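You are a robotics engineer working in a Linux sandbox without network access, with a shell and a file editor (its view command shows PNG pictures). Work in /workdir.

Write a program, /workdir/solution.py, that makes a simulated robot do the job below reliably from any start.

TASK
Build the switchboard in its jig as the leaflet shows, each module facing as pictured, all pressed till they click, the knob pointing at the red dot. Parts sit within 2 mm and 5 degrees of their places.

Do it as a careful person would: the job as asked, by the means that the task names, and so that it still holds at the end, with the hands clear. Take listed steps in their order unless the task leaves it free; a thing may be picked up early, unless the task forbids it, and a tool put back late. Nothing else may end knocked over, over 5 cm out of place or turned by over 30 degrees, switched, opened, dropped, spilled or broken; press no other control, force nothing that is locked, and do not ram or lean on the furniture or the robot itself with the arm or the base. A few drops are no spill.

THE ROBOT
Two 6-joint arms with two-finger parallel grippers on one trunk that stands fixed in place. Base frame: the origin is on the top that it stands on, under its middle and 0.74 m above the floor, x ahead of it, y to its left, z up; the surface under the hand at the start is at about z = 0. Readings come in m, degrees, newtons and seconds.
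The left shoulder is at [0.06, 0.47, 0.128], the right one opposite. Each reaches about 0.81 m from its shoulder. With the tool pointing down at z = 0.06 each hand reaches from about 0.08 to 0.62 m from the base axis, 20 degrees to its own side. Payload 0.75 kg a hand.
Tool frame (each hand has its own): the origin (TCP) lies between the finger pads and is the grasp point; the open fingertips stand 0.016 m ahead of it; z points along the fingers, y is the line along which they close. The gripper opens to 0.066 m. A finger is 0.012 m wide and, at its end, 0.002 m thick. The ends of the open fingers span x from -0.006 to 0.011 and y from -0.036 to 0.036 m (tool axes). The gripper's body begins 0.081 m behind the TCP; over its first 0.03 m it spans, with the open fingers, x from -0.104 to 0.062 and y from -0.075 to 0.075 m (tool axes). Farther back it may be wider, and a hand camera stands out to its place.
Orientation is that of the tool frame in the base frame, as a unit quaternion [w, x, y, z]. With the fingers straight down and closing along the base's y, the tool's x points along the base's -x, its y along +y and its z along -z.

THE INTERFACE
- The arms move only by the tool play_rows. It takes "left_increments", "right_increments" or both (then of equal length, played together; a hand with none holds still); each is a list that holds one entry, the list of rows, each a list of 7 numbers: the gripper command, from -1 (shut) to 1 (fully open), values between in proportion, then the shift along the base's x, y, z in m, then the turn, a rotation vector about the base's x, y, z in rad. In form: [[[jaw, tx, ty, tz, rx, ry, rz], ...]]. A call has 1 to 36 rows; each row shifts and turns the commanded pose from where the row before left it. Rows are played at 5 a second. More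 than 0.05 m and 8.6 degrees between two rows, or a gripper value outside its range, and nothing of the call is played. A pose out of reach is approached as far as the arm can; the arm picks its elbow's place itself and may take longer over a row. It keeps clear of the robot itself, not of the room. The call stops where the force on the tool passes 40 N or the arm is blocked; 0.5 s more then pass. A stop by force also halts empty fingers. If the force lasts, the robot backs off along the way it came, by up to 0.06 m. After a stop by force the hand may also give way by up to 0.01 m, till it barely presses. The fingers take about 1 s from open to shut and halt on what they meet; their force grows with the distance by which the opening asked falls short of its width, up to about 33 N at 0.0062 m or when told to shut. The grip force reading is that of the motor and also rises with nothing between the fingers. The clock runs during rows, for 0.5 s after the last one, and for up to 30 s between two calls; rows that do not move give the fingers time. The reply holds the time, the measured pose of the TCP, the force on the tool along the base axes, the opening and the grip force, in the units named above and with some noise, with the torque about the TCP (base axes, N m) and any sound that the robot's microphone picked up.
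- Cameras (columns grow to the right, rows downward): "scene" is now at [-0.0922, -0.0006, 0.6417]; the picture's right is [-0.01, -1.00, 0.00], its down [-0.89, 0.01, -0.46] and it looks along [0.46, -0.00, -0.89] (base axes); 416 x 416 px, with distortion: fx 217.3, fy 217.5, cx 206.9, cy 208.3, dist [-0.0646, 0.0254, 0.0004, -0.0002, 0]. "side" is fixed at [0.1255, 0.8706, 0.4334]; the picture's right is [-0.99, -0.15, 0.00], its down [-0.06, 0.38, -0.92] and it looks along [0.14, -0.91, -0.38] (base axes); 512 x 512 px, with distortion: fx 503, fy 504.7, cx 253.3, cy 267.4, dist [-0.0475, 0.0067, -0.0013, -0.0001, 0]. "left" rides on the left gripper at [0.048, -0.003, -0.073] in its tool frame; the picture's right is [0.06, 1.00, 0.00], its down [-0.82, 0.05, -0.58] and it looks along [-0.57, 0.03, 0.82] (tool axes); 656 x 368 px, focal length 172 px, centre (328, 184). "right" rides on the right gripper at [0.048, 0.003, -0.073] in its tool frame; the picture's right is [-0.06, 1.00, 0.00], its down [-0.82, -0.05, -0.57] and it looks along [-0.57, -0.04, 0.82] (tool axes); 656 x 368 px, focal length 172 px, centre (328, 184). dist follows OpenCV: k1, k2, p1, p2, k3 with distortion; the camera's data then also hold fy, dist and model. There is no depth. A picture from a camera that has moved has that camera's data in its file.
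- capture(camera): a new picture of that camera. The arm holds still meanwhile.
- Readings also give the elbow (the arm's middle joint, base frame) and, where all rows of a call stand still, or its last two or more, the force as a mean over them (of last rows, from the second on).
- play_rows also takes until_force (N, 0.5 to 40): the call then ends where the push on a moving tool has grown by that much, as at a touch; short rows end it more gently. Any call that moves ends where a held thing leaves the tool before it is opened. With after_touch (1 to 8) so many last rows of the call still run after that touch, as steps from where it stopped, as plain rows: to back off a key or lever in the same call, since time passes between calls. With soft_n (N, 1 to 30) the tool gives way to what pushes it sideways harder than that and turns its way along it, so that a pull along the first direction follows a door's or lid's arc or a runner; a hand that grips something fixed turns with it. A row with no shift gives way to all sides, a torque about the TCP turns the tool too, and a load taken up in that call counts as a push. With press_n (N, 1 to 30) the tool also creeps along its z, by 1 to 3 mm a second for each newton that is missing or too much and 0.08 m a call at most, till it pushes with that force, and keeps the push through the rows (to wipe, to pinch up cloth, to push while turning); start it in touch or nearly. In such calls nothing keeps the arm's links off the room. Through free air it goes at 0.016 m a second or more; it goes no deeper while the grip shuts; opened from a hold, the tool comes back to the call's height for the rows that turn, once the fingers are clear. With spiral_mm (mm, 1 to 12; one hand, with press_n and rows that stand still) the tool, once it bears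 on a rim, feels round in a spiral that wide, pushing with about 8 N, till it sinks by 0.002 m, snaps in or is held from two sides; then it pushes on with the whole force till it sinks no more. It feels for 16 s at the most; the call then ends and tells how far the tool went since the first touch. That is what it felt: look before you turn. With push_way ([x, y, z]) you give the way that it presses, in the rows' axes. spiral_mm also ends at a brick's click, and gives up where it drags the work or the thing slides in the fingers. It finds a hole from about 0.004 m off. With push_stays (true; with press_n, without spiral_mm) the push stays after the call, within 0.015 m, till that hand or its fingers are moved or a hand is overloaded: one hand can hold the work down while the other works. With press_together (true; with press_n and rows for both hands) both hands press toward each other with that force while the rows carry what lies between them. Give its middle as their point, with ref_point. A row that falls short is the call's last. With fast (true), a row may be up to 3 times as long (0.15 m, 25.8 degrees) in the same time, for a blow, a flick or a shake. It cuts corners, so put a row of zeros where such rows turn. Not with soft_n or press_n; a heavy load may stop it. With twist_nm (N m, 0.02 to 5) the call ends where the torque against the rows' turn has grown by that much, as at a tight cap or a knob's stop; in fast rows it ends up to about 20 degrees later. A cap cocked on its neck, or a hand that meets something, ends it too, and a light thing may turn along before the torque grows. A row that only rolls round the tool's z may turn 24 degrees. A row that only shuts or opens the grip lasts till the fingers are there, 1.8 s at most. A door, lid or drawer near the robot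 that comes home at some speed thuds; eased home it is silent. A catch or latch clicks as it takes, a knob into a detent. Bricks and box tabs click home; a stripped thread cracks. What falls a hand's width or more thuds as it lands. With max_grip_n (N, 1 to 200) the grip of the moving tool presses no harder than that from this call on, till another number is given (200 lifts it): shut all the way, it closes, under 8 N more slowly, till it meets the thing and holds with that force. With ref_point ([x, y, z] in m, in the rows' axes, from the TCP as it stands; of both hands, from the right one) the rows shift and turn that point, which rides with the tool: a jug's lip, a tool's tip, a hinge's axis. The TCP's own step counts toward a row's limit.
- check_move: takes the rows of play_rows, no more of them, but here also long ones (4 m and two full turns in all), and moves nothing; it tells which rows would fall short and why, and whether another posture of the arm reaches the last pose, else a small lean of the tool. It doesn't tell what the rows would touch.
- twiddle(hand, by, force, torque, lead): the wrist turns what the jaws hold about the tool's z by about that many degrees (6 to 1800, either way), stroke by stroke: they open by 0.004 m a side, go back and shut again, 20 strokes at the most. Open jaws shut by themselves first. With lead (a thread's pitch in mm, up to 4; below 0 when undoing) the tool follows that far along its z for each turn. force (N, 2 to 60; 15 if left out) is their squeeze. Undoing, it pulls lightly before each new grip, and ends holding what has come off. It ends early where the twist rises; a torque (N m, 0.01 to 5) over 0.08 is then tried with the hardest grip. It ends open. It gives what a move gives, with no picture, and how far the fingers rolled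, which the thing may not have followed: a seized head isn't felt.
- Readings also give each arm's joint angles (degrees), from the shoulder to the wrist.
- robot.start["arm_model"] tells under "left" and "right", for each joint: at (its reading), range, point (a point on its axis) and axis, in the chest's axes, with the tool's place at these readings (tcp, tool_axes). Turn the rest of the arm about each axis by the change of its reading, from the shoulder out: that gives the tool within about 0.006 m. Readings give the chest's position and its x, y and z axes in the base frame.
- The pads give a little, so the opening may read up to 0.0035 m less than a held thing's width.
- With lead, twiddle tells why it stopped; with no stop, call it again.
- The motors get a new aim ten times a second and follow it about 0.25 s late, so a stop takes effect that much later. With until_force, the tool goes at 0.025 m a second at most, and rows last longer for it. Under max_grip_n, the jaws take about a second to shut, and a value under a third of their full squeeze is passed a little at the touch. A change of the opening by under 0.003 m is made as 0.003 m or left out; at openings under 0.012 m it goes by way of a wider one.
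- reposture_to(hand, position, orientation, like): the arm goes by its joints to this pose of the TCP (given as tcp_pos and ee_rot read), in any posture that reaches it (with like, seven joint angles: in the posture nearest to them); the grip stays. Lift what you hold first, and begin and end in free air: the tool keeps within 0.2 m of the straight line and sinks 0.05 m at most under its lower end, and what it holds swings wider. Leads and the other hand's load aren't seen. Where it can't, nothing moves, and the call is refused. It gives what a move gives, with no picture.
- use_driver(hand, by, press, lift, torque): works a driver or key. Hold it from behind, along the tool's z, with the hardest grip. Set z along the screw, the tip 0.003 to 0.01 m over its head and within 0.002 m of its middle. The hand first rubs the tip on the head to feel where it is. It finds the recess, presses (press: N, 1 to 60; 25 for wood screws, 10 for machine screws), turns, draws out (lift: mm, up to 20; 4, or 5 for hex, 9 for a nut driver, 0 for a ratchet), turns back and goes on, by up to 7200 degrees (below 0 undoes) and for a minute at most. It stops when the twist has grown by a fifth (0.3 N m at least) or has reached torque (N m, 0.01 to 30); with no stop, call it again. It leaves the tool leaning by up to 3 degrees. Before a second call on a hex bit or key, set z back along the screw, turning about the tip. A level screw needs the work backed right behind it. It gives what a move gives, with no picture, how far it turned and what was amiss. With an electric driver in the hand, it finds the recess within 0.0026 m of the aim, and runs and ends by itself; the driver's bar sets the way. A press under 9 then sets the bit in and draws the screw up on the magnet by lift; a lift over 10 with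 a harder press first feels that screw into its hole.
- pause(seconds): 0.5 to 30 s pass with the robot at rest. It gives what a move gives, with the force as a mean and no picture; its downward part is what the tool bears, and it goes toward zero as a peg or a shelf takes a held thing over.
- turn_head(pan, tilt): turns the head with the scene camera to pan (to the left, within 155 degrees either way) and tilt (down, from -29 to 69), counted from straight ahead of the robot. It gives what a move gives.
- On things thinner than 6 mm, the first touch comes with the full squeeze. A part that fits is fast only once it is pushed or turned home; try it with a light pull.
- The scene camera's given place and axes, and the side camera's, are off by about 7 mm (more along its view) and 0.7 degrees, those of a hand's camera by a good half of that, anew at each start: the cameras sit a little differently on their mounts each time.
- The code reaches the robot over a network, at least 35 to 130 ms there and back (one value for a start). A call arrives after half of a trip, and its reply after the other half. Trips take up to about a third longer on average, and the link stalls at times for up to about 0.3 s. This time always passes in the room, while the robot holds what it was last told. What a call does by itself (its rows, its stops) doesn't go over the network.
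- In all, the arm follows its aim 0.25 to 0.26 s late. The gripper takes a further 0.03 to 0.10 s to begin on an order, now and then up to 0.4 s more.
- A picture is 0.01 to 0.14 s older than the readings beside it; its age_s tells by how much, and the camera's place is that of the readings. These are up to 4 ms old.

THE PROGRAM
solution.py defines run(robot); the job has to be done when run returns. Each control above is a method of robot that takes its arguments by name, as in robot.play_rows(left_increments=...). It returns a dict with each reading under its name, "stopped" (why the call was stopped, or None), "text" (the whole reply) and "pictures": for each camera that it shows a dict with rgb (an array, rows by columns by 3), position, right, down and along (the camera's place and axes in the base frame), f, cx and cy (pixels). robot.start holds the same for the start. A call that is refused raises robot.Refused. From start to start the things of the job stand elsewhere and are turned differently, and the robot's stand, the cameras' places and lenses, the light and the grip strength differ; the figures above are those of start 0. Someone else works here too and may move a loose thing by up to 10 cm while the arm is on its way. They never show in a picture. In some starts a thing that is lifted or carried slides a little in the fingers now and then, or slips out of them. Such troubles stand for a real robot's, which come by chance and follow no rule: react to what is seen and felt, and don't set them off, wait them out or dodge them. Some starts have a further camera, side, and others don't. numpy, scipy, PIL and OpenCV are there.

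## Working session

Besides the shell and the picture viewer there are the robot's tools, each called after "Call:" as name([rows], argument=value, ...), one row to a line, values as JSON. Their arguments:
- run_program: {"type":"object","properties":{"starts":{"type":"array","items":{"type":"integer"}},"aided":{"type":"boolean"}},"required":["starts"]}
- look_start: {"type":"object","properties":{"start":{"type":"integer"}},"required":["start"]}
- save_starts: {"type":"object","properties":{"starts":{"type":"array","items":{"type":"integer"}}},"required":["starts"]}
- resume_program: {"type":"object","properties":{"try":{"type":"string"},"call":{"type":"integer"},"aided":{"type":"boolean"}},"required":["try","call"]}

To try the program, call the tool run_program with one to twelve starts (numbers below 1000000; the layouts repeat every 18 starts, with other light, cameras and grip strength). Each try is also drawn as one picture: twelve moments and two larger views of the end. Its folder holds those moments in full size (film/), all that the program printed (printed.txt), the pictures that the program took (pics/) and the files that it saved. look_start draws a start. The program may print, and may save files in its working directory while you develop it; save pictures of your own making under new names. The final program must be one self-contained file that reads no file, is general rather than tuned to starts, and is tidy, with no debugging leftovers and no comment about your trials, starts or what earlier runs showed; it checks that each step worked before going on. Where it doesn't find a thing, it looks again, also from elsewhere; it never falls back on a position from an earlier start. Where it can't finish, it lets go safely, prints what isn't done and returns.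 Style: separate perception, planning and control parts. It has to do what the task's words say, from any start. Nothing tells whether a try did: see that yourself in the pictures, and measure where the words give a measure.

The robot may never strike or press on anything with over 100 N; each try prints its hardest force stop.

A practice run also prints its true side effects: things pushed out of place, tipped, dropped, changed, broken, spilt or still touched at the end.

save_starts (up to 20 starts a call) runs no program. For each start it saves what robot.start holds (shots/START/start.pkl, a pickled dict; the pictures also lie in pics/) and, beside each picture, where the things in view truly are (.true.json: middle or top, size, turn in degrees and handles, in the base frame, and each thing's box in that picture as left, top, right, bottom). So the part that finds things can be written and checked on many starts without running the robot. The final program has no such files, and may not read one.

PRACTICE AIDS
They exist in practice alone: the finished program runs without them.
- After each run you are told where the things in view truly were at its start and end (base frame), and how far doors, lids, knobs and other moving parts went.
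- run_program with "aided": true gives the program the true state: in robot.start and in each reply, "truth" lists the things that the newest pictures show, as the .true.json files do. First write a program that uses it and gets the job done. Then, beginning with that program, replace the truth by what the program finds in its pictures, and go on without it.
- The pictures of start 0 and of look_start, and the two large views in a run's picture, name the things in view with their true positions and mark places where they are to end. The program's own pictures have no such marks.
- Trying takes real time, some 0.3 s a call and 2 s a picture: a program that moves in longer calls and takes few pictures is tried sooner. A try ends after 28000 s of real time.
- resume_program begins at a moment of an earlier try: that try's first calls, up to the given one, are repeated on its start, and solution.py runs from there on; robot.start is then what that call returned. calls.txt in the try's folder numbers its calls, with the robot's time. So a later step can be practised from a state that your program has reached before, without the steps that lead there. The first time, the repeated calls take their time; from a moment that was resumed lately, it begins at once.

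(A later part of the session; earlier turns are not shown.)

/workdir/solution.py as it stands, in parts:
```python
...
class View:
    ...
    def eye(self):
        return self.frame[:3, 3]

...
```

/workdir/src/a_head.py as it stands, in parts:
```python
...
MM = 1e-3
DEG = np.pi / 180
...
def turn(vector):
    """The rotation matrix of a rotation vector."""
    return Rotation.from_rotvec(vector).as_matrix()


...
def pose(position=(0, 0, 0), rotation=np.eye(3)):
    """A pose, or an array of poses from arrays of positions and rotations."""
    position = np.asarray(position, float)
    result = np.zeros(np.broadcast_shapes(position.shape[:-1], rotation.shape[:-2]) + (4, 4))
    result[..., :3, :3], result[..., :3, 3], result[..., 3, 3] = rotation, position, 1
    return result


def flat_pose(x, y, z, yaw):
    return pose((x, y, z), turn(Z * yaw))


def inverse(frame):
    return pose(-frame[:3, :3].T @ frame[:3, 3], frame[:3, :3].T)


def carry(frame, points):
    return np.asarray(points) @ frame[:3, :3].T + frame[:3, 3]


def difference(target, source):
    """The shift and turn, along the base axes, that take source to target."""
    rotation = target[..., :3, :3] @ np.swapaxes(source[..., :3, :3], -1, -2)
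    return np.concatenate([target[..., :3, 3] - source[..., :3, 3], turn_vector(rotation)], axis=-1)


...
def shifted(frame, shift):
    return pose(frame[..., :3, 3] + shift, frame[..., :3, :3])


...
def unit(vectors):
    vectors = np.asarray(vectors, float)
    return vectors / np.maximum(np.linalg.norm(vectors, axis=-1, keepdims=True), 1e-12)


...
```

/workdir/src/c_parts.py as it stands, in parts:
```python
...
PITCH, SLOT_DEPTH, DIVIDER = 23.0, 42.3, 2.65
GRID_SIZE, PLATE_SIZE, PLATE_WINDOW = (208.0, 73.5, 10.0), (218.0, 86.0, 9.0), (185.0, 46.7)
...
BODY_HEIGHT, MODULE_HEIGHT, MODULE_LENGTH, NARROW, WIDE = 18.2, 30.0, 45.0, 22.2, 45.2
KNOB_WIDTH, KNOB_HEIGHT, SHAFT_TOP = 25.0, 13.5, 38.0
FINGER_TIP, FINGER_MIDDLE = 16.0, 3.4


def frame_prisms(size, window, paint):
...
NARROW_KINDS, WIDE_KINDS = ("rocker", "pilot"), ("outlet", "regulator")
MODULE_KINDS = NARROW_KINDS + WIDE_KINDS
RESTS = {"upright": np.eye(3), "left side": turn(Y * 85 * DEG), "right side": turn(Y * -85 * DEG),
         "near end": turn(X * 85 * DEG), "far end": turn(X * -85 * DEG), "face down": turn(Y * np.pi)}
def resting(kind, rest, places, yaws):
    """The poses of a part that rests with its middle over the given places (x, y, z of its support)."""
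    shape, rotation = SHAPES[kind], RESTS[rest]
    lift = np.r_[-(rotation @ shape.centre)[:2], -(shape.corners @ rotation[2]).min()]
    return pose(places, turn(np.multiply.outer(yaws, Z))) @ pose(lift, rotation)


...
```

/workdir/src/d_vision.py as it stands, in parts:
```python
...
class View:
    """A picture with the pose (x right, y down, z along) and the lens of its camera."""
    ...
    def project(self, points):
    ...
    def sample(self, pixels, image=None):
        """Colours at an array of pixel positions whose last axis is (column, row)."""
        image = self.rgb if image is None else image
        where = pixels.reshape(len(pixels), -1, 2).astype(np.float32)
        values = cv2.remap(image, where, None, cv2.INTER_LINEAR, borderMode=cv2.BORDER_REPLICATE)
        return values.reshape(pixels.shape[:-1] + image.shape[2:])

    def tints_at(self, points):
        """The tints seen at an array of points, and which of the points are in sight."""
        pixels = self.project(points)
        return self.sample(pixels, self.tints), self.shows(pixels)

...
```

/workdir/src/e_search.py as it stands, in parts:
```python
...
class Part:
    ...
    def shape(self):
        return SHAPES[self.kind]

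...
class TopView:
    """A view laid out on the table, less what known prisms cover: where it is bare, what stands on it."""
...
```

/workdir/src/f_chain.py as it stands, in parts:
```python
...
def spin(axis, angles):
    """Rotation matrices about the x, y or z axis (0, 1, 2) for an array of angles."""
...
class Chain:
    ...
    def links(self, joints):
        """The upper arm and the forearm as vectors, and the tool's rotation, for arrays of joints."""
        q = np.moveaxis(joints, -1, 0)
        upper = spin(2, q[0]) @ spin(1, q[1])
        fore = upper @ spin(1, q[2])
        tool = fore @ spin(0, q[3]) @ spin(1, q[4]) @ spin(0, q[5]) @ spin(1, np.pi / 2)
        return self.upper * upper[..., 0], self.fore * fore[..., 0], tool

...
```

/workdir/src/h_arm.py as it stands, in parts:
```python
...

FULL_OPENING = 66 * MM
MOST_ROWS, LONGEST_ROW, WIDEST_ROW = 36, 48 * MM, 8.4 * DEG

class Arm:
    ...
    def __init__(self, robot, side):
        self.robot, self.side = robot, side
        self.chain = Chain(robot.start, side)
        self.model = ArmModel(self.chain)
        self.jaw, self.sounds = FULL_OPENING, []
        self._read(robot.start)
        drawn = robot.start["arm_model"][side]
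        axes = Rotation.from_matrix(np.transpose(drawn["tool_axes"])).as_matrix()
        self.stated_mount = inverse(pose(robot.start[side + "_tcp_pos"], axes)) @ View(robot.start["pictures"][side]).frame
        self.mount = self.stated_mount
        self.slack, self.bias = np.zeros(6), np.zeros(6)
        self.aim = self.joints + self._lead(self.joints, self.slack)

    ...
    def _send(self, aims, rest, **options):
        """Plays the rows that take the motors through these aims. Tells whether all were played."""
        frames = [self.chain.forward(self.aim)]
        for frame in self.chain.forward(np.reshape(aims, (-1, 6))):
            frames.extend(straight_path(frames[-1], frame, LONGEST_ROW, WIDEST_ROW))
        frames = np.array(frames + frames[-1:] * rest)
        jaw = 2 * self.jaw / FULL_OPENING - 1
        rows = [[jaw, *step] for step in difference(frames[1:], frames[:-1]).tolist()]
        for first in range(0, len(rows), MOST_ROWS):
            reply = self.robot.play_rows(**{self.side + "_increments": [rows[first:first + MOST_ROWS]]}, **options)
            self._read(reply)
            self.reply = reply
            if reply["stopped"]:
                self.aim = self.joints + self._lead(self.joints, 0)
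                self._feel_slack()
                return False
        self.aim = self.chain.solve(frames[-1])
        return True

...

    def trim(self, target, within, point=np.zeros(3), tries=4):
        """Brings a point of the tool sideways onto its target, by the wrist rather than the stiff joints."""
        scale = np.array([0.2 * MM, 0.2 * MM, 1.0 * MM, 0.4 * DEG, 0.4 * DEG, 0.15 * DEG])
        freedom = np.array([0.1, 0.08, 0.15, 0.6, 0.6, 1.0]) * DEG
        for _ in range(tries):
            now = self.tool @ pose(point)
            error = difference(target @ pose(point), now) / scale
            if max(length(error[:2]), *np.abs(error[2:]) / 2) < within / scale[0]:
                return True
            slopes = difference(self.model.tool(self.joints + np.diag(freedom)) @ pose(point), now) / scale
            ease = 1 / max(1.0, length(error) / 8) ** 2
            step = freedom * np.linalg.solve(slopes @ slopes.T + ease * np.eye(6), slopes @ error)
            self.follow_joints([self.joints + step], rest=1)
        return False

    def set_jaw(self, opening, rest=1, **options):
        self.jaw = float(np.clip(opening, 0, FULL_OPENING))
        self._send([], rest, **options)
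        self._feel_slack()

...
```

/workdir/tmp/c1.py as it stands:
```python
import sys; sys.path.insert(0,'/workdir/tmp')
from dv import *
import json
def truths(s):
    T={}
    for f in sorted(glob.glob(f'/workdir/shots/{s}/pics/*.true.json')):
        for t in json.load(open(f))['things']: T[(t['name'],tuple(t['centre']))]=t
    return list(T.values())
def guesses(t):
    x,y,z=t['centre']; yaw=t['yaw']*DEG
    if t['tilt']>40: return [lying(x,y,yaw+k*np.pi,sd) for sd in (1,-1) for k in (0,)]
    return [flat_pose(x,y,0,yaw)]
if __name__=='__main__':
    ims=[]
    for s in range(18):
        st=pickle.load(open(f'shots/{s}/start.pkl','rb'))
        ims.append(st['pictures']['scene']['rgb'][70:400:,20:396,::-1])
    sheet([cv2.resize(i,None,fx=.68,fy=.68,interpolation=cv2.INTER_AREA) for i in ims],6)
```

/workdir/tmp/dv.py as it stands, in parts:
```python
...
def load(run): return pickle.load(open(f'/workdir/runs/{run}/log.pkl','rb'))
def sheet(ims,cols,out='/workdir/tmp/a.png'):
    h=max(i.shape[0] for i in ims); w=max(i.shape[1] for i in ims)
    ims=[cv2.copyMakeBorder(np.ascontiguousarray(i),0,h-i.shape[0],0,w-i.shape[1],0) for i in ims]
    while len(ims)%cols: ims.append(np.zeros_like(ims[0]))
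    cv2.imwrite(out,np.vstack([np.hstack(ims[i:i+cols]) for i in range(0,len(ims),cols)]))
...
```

View /workdir/tmp/a.png

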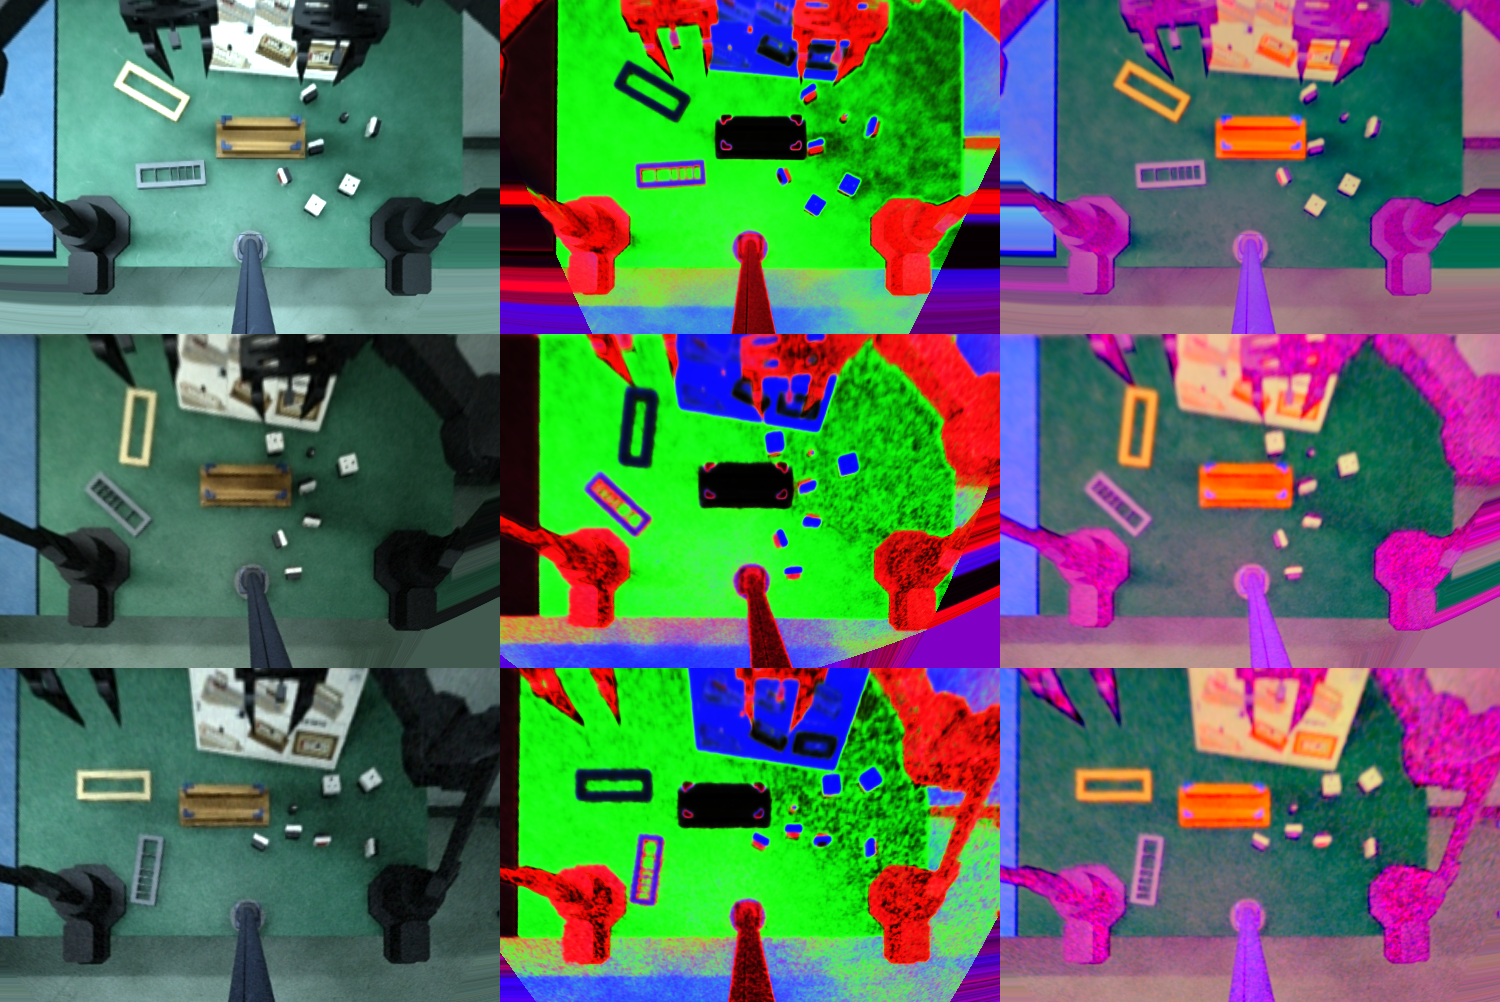

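```bash
cd /workdir && cat > tmp/c5.py <<'E'
import sys,time; sys.path.insert(0,'/workdir/tmp')
from c1 import *
ims=[]
for s in map(int,sys.argv[1:]):
    st=pickle.load(open(f'shots/{s}/start.pkl','rb')); v=View(st['pictures']['scene'])
    tv=TopView(v,[],low=(-.45,-.75)); t,_=v.tints_at(tv.points)
    f=lambda a:np.ascontiguousarray(np.clip(a,0,255).astype(np.uint8)[::-1,::-1])
    ims+=[f(v.sample(v.project(tv.points))[...,::-1]*1.6), f(np.dstack([tv.light,tv.bare,tv.dark])*255), f(np.dstack([t[...,1]*400+100,t[...,2]*100+100,t[...,0]*400+60]))]
sheet(ims,3)
E
python3 tmp/c5.py 14; ls runs/007_start14 runs/007_start14/film; cat runs/007_start14/printed.txt | head -20
```

```text
runs/007_start14:
picsls: cannot access 'runs/007_start14/film': No such file or directory
cat: runs/007_start14/printed.txt: No such file or directory
```

View /workdir/tmp/a.png

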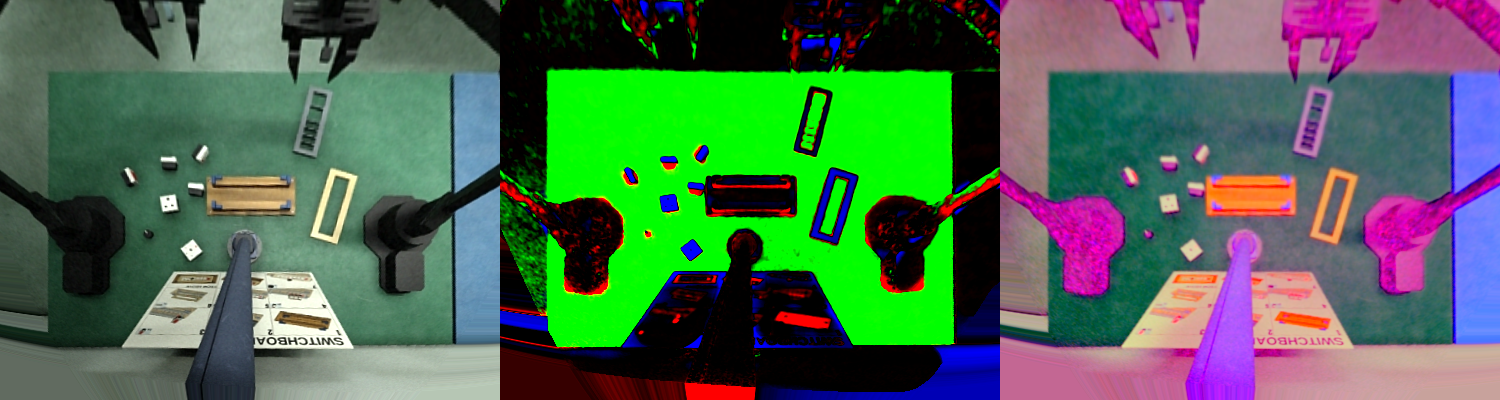

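```bash
cd /workdir && cat > src/g_planning.py <<'E'
# ======================================================================================
# Planning: the room to move in
# ======================================================================================

LOWEST_JOINTS = np.array([-170, -175, 23, -110, 20, -167]) * DEG
HIGHEST_JOINTS = np.array([170, -13, 158, 110, 119, 167]) * DEG
EASY_REACH, AMPLE_ROOM = 0.585, 40 * MM
DOWN = np.diag([-1.0, 1.0, -1.0])
PINCH = pose((FINGER_MIDDLE * MM, 0, FINGER_TIP * MM))


def hand_balls(opening):
    """Balls (x, y, z, radius) in the tool frame round the fingers, and round the rest of the hand."""
    half = opening / 2 / MM
    finger = [(0.5, 1, 14, 3), (6.5, 1, 14, 3), (-1, 3, 8, 5), (6.5, 3, 8, 5), (-3, 5.5, 0, 7), (7, 5.5, 0, 7),
              (-5, 9, -12, 10), (7, 9, -12, 10), (0, 12, -26, 18)]
    fingers = [(x, side * (half + y), z, radius) for x, y, z, radius in finger for side in (1, -1)]
    body = [(0, side * (half + 18), -50, 25) for side in (1, -1)] + [(0, y, -92, 30) for y in (-55, -20, 20, 55)]
    body += [(46, 0, -84, 26), (-50, 0, -102, 28), (-85, 0, -102, 30), (0, 0, -140, 48), (0, 0, -195, 48)]
    return np.array(fingers) * MM, np.array(body) * MM


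def part_balls(shape, frame):
    """Balls that fill a part's box closely enough that no other part fits between them."""
    axes = [np.linspace(-half, half, 2 + int(half / (15 * MM))) for half in shape.half]
    points = np.stack(np.meshgrid(*axes), axis=-1).reshape(-1, 3) + shape.centre
    return np.c_[carry(frame, points), np.full(len(points), 6 * MM)]


def place_balls(frames, balls):
    return balls[:, :3] @ np.swapaxes(frames[:, :3, :3], 1, 2) + frames[:, None, :3, 3]


def gap(centres, radii, prisms):
    """For each row of balls, its least distance from the prisms, up to ample room."""
    gaps = np.full(centres.shape[:2], AMPLE_ROOM)
    radii = np.broadcast_to(radii, gaps.shape)
    for prism in prisms:
        low, high = prism.corners.min(0) - AMPLE_ROOM, prism.corners.max(0) + AMPLE_ROOM
        near = centres[..., 2] - radii < high[2]
        for axis in (0, 1):
            near &= (centres[..., axis] - radii < high[axis]) & (centres[..., axis] + radii > low[axis])
        gaps[near] = np.minimum(gaps[near], prism.distance(centres[near]) - radii[near])
    return gaps.min(axis=1)


def strain(joints):
    """The cost of coming near the ends of the joints' ranges; infinite beyond them."""
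    margin = np.minimum(joints - LOWEST_JOINTS, HIGHEST_JOINTS - joints)
    return np.where(margin.min(axis=-1) > 0, np.exp(-np.abs(margin) / (8 * DEG)).sum(axis=-1), np.inf)


def row_path(model, corners):
    """Joints, a row apart, through some corners: rounded, and gentle at both ends."""
    fine = np.vstack([np.linspace(a, b, 12, endpoint=False) for a, b in zip(corners, corners[1:])] + [corners[-1]])
    tools = model.tool(fine)
    steps = difference(tools[1:], tools[:-1])
    rows = np.maximum(np.linalg.norm(steps[:, :3], axis=1) / (38 * MM), np.linalg.norm(steps[:, 3:], axis=1) / (7.5 * DEG))
    clock = np.r_[0, np.cumsum(rows)]
    ticks = np.linspace(0, clock[-1], int(clock[-1]) + 2)
    path = np.stack([np.interp(ticks, clock, joint) for joint in fine.T], axis=1)
    path = np.vstack([path[:1], path, path[-1:], path[-1:]])
    return (path[:-2] + path[1:-1] + path[2:]) / 3


class Room:
    """The room that an arm has among prisms; only its fingers and load may come near the touchable ones."""

    def __init__(self, arm, prisms, touchable=()):
        self.arm, self.prisms, self.touchable = arm, list(prisms), list(touchable)

    def raised(self, tools, rise):
        """Tool poses lifted by so much, and drawn in where they would leave the arm's reach."""
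        chain = self.arm.chain
        tools = shifted(tools, np.multiply.outer(rise, Z))
        wrist = tools[..., :3, 3] - chain.hand * tools[..., :3, 2] - chain.shoulder
        level = wrist * (1, 1, 0)
        excess = np.linalg.norm(level, axis=-1) - np.sqrt(np.maximum(EASY_REACH ** 2 - wrist[..., 2] ** 2, 0))
        return shifted(tools, -np.clip(excess, 0, rise)[..., None] * unit(level))

    def clearance(self, joints, opening, load=None):
        """For an array of joints, how far the hand, its load and the forearm stay from everything."""
        chain, tools = self.arm.chain, self.arm.model.tool(joints)
        fingers, body = hand_balls(opening)
        fingers = fingers if load is None else np.vstack([fingers, load])
        upper, fore, _ = chain.links(joints)
        forearm = chain.shoulder + upper[:, None] + np.linspace(0.2, 0.8, 4)[:, None] * fore[:, None]
        hand = place_balls(tools, body)
        share = np.clip(np.einsum("nbi,ni->nb", hand - chain.shoulder, upper) / chain.upper ** 2, 0, 1)
        from_upper_arm = np.linalg.norm(hand - chain.shoulder - share[..., None] * upper[:, None], axis=2) - 35 * MM
        return np.min([gap(place_balls(tools, fingers), fingers[:, 3], self.prisms),
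                       gap(hand, body[:, 3], self.prisms + self.touchable), gap(forearm, 45 * MM, self.prisms),
                       (np.minimum(hand[..., 2], from_upper_arm) - body[:, 3]).min(axis=1)], axis=0)

    def cost(self, tools, opening, margin=0.0):
        """How awkward and how cramped each of an array of tool poses is; infinite if impossible."""
        joints = self.arm.model.joints(tools)
        cost = strain(joints)
        possible = np.isfinite(cost)
        if possible.any():
            room = self.clearance(joints[possible], opening) - margin
            cost[possible] += np.where(room > 0, 2 * np.exp(-np.abs(room) / (7 * MM)), np.inf)
        return cost

    def route(self, goal, opening, load=None):
        """The joints, row by row, of a short and clear way to a tool pose; None if there is none."""
        model, ends = self.arm.model, np.array([self.arm.tool, goal])
        first, last = self.arm.joints, model.joints(goal)
        least_room = min(2 * MM, self.clearance(np.array([first, last]), opening, load).min() - 2 * MM)
        best, best_cost = None, np.inf
        for height in (0.0, 0.085, 0.12, 0.16, 0.22, 0.3):
            lifted = self.raised(ends, np.maximum(height - ends[:, 2, 3], 0))
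            high = model.joints(lifted)
            middle = model.tool(high.mean(axis=0))
            inward = lifted[:, :3, 3].mean(axis=0) - middle[:3, 3]
            outward = unit((middle[:3, 3] - self.arm.chain.shoulder) * (1, 1, 0))
            for detour in (0 * inward, inward, inward - 0.08 * outward, 0.08 * outward):
                corners = np.array([first, high[0], model.joints(shifted(middle, detour)), high[1], last])
                if np.any(np.abs(corners - np.clip(corners, LOWEST_JOINTS, HIGHEST_JOINTS)) > 4 * DEG):
                    continue
                path = row_path(model, corners)
                between = np.vstack([path, (path[1:] + path[:-1]) / 2])
                tools = model.tool(between)
                low = np.vstack([hand_balls(opening)[0]] + ([] if load is None else [load]))
                over_table = (place_balls(tools, low)[..., 2] - low[:, 3]).min(axis=1)
                room = np.minimum(self.clearance(between, opening, load), over_table)
                cost = len(path) + 12 * np.sum(np.exp(-np.minimum(room, AMPLE_ROOM) / (7 * MM)))
                if room.min() > least_room and cost < best_cost:
                    best, best_cost = path, cost
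            if best is not None and best_cost < 1.3 * len(best):
                break
        return best


def look_pose(rooms, place):
    """The arm and tool pose from which a place on the table is best seen; None if it cannot be."""
    best, best_cost = None, np.inf
    for room in rooms:
        arm = room.arm
        sideways = np.cross(unit((place - arm.chain.shoulder) * (1, 1, 0)), Z)
        tools, extra = [], []
        for distance in (0.07, 0.1, 0.14):
            for lean in (0, -15, 15, 30):
                rotations = turn(sideways * lean * DEG) @ spin(2, np.arange(0, 360, 30) * DEG) @ DOWN
                tools.extend(pose(place, rotations) @ pose((-0.025, 0, -distance)))
                extra.extend([12 * distance + abs(lean) / 50] * len(rotations))
        tools = np.array(tools)
        travel = np.abs(arm.model.joints(tools) - arm.joints).max(axis=1)
        cost = room.cost(tools, FULL_OPENING, 5 * MM) + extra + 0.15 * travel + 0.4 * arm.parked
        if cost.min() < best_cost:
            best, best_cost = (arm, tools[cost.argmin()]), cost.min()
    return best


def calibration_poses(room, jig):
    """Tool poses, as unlike each other as may be, from which an arm's camera sees the jig."""
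    heading = spin(2, np.arctan2(*(jig[:3, 3] - room.arm.chain.shoulder)[1::-1]))
    poses = []
    for out, aside, height, yaw, roll, pitch in (
            (-0.05, 0, 0.15, 0, 0, 0), (-0.08, 0, 0.13, 0, 0, -25), (-0.06, 0.04, 0.13, 0, -25, 0),
            (-0.03, 0.03, 0.11, 80, 0, 0), (-0.06, -0.04, 0.13, -30, 25, 0), (-0.04, -0.03, 0.12, -80, 0, 0),
            (-0.01, 0, 0.10, -150, 0, -10)):
        rotation = heading @ turn(np.array([roll, pitch, 0]) * DEG) @ spin(2, yaw * DEG) @ DOWN
        options = np.array([pose(jig[:3, 3] + heading @ (out - back, aside, height + up), rotation)
                            for back, up in ((0, 0), (0.03, 0), (0.06, 0), (0.03, 0.04), (0.1, 0.02))])
        poses.extend(options[room.cost(options, FULL_OPENING, 20 * MM) < 1.5][:1])
    return poses


# ======================================================================================
# Planning: how to hold each part, and the moves that take it to its seat
# ======================================================================================

STANDOFF, LIFT, CARRYING_HEIGHT = 60 * MM, 40 * MM, 85 * MM
REGRASP_COST = 1.2


class Grasp:
    """A tool pose in a part's frame. Fitting is the cost of seating the part so, turned by seat_turn."""

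    def __init__(self, tool, width, opening, fitting=np.inf, seat_turn=0.0):
        self.tool, self.width, self.opening = tool, width, opening
        self.fitting, self.seat_turn = fitting, seat_turn


def pinches(point, yaw, leans, width, opening, fits=True):
    """Grasps with the fingertips by a point (mm), closing along y turned by yaw, leaning about that line."""
    grasps = []
    for lean in leans:
        for flip in (0, np.pi):
            rotation = spin(2, yaw) @ spin(1, lean * DEG) @ spin(2, flip) @ DOWN
            tool = pose(np.multiply(point, MM) + 1.5 * MM * rotation[:, 2], rotation) @ inverse(PINCH)
            fitting = abs(lean) / 25 if fits and abs(lean) <= 15 else np.inf
            grasps.append(Grasp(tool, width * MM, min(opening * MM, FULL_OPENING), fitting))
    return grasps


def grasps_for(kind):
    slight = (0, 15, -15)
    steep = tuple(side * lean for lean in (31, 38, 46, 53, 60, 88, 128, 140) for side in (1, -1)) + (180,)
    if kind == "grid":
        return pinches((-PITCH / 2, 0, 4.0), np.pi / 2, slight, PITCH + DIVIDER, 44)
    if kind == "knob":
        return ([grasp for yaw in np.arange(0, 180, 30) * DEG for grasp in pinches((0, 0, 5.5), yaw, slight, KNOB_WIDTH, 45)]
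                + pinches((0, 0, KNOB_HEIGHT / 2), 0, steep, KNOB_WIDTH, 45))
    if kind == "plate":
        rail = (PLATE_SIZE[1] - PLATE_WINDOW[1]) / 2
        grasps = [grasp for side in (1, -1)
                  for grasp in pinches((8, side * (PLATE_SIZE[1] - rail) / 2, 6.0), 0, slight, rail, 40)]
    else:
        width = NARROW if kind in NARROW_KINDS else WIDE
        grasps = (pinches((0, 0, 22.5), 0, slight + steep, MODULE_LENGTH, 62)
                  + pinches((0, 0, 22.5), np.pi / 2, slight + steep, width, width + 18, fits=False))
    if kind in ("plate", "pilot"):
        grasps += [Grasp(flat_pose(0, 0, 0, np.pi) @ g.tool, g.width, g.opening, g.fitting, np.pi)
                   for g in grasps if np.isfinite(g.fitting)]
    return grasps


class MovePlanner:
    """Finds the cheapest chain of moves from where a part is to its seat, by way of free places."""

    def __init__(self, bench, part, seat):
        self.bench, self.part, self.seat = bench, part, seat
        self.rooms = [bench.room(arm, part) for arm in bench.arms]
        self.choices = [(room, grasp) for room in self.rooms for grasp in grasps_for(part.kind)]

    def first_grasp(self):
        """The arm and the grasp to pick the part up with, or None."""
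        rooms = {room: self.bench.room(room.arm, self.part, at_board=self.bench.on_board(self.part)) for room in self.rooms}
        picking = np.array([self._handling(rooms[room], grasp, self.part.frame[None])[0] for room, grasp in self.choices])
        for choice, _ in self._search(picking):
            return choice[0].arm, choice[1]
        return None

    def destination(self, arm, grasp):
        """Where an arm should take the part that it holds so: the seat, a resting pose, or None."""
        self.choices.append((self.bench.room(arm, self.part), grasp))
        picking = np.r_[np.full(len(self.choices) - 1, np.inf), 0]
        found = [target for _, target in self._search(picking)]
        self.choices.pop()
        return found[0] if found else None

    def resting_pose(self, arm, grasp):
        """Any pose in which an arm can put down the part that it holds so, or None."""
        frames, detours = self._stops(RESTS, 60)
        cost = self._handling(self.bench.room(arm, self.part), grasp, frames) + detours
        return frames[cost.argmin()] if np.isfinite(cost).any() else None

    def _search(self, picking):
        """The best first choice and its target, in a list that is empty if there is none."""
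        seating = np.array([self._seating(room.arm, grasp) for room, grasp in self.choices])
        best, best_cost = [], np.inf
        stages = (((), 0, REGRASP_COST + 0.3), (("upright",), 45, 2 * REGRASP_COST + 1.0),
                  (("upright", "left side", "right side"), 70, np.inf))
        for rests, count, good_enough in stages:
            to_go, targets = seating.copy(), [self.seat] * len(seating)
            if rests:
                frames, detours = self._stops(rests if self.part.shape.radius < 0.05 else rests[:1], count)
                useful = np.isfinite(np.minimum(picking, seating)) | (len(rests) > 1)
                handling = np.array([self._handling(*choice, frames) if wanted else np.full(len(frames), np.inf)
                                     for choice, wanted in zip(self.choices, useful)])
                for _ in range(3 if len(frames) else 0):
                    by_stop = handling + detours + REGRASP_COST + (handling + to_go[:, None]).min(axis=0)
                    for index in np.flatnonzero(by_stop.min(axis=1) < to_go):
                        to_go[index], targets[index] = by_stop[index].min(), frames[by_stop[index].argmin()]
            index = np.argmin(picking + to_go)
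            if picking[index] + to_go[index] < best_cost:
                best, best_cost = [(self.choices[index], targets[index])], picking[index] + to_go[index]
            if best_cost < good_enough:
                break
        return best

    def _stops(self, rests, count):
        """Resting poses at the free places that are least out of the way, and the cost of each detour."""
        places, prisms = self.bench.places, self.rooms[0].prisms
        free = gap(places[:, None] + 0.02 * Z, min(self.part.shape.half[:2]) + 30 * MM, prisms) > 0
        detours = (np.linalg.norm(places - self.seat[:3, 3], axis=1)
                   + 0.5 * np.linalg.norm(places - self.part.frame[:3, 3], axis=1))
        yaws = np.arange(0, 360, 30) * DEG
        chosen = np.flatnonzero(free)[np.argsort(detours[free])[:count]]
        frames = np.array([resting(self.part.kind, rest, places[index], yaws) for index in chosen for rest in rests])
        frames, balls = frames.reshape(-1, 4, 4), part_balls(self.part.shape, np.eye(4))
        clear = gap(place_balls(frames, balls), balls[:, 3], prisms) > 15 * MM
        return frames[clear], np.repeat(detours[chosen], len(rests) * len(yaws))[clear]

    @staticmethod
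    def _handling(room, grasp, frames):
        """The cost of picking up or putting down a part at each of these poses."""
        tools = frames @ grasp.tool
        cost = np.where(tools[:, 2, 2] < -np.cos(62 * DEG), 0.25 * (1 + tools[:, 2, 2]), np.inf)
        for share, poses in ((0.6, tools), (0.2, tools @ pose(-STANDOFF * Z)), (0.2, room.raised(tools, LIFT))):
            possible = np.isfinite(cost)
            if possible.any():
                cost[possible] += share * room.cost(poses[possible], grasp.opening)
        return cost

    def _seating(self, arm, grasp):
        if not np.isfinite(grasp.fitting):
            return np.inf
        room = self.bench.room(arm, self.part, at_board=True)
        tool = self.seat @ flat_pose(0, 0, 0, grasp.seat_turn) @ grasp.tool
        tools = np.array([tool, shifted(tool, 28 * MM * Z), room.raised(tool, CARRYING_HEIGHT - self.seat[2, 3])])
        return grasp.fitting + room.cost(tools, grasp.opening).mean()
E
python3 - <<'E'
p='/workdir/src/h_arm.py'; s=open(p).read()
i=s.index('    def trim('); j=s.index('    def set_jaw(')
s=s[:i]+s[j:]
s=s.replace("FULL_OPENING = 66 * MM\n","")
s=s.replace("        self.jaw, self.sounds = FULL_OPENING, []\n","        self.jaw, self.parked, self.clicks = FULL_OPENING, False, 0\n")
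s=s.replace('''            self.reply = reply
''','''            self.clicks += any(line.startswith("heard") and "snap" in line for line in reply["text"].splitlines())
''')
open(p,'w').write(s)
p='/workdir/src/c_parts.py'; s=open(p).read()
s=s.replace("FINGER_TIP, FINGER_MIDDLE = 16.0, 3.4\n","FINGER_TIP, FINGER_MIDDLE = 16.0, 3.4\nFULL_OPENING = 66 * MM\n")
open(p,'w').write(s)
E
python3 - <<'E'
import sys; sys.path.insert(0,'/workdir/tmp')
from dv import *
for e in load('011_start0'):
    if e[0]=='play_rows' and 'heard' in e[2]['text']: print({k:v for k,v in e[2].items() if k not in('text',)}); print(e[2]['text'])
E
```

```text
{'stopped': None, 'clock': 243.4, 'left_tcp_pos': [0.3044, 0.4771, 0.2569], 'left_ee_rot': [0.012, 0.043, 0.998, 0.034], 'left_force': [0.8, -0.1, 0.0], 'left_mean force': [0.26, 0.3, 0.5], 'left_wrist_torque': [-0.05, -0.02, 0.03], 'left_grip_width': 0.0403, 'left_gripper_force': 0.0, 'left_joint angles': [1.5, -22.5, 0.0, 107.1, -3.9, 93.9, -3.7], 'left_elbow': [-0.0001, 0.4721, 0.4279], 'right_tcp_pos': [0.3401, -0.1108, 0.0558], 'right_ee_rot': [-0.016, 0.707, 0.707, -0.012], 'right_force': [0.1, -3.0, 16.1], 'right_mean force': [0.87, -2.54, 13.99], 'right_wrist_torque': [0.05, -0.24, 0.07], 'right_grip_width': 0.0439, 'right_gripper_force': 33.1, 'right_joint angles': [51.2, 25.7, 0.0, 87.3, 2.1, 68.2, 140.3], 'right_elbow': [0.175, -0.327, 0.3731], "right joints allow a turn about the tool's z of": [30.0, -310.0], 'chest position': [-0.0001, -0.0, 0.1282], 'chest axes': [[1.0, 0.0, 0.0002], [0.0, 1.0, 0.0], [-0.0002, 0.0, 1.0]], 'head pan, tilt': [-0.5, 62.3], 'heard': 'snap', 'pictures': {}}
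clock: 243.4
left_tcp_pos: [0.3044, 0.4771, 0.2569]
left_ee_rot: [0.012, 0.043, 0.998, 0.034]
left_force: [0.8, -0.1, 0.0]
left_mean force: [0.26, 0.3, 0.5]
left_wrist_torque: [-0.05, -0.02, 0.03]
left_grip_width: 0.0403
left_gripper_force: 0.0
left_joint angles: [1.5, -22.5, 0.0, 107.1, -3.9, 93.9, -3.7]
left_elbow: [-0.0001, 0.4721, 0.4279]
right_tcp_pos: [0.3401, -0.1108, 0.0558]
right_ee_rot: [-0.016, 0.707, 0.707, -0.012]
right_force: [0.1, -3.0, 16.1]
right_mean force: [0.87, -2.54, 13.99]
right_wrist_torque: [0.05, -0.24, 0.07]
right_grip_width: 0.0439
right_gripper_force: 33.1
right_joint angles: [51.2, 25.7, 0.0, 87.3, 2.1, 68.2, 140.3]
right_elbow: [0.175, -0.327, 0.3731]
right joints allow a turn about the tool's z of: [30.0, -310.0]
chest position: [-0.0001, -0.0, 0.1282]
chest axes: [[1.0, 0.0, 0.0002], [0.0, 1.0, 0.0], [-0.0002, 0.0, 1.0]]
head pan, tilt: [-0.5, 62.3]
heard: snap
```

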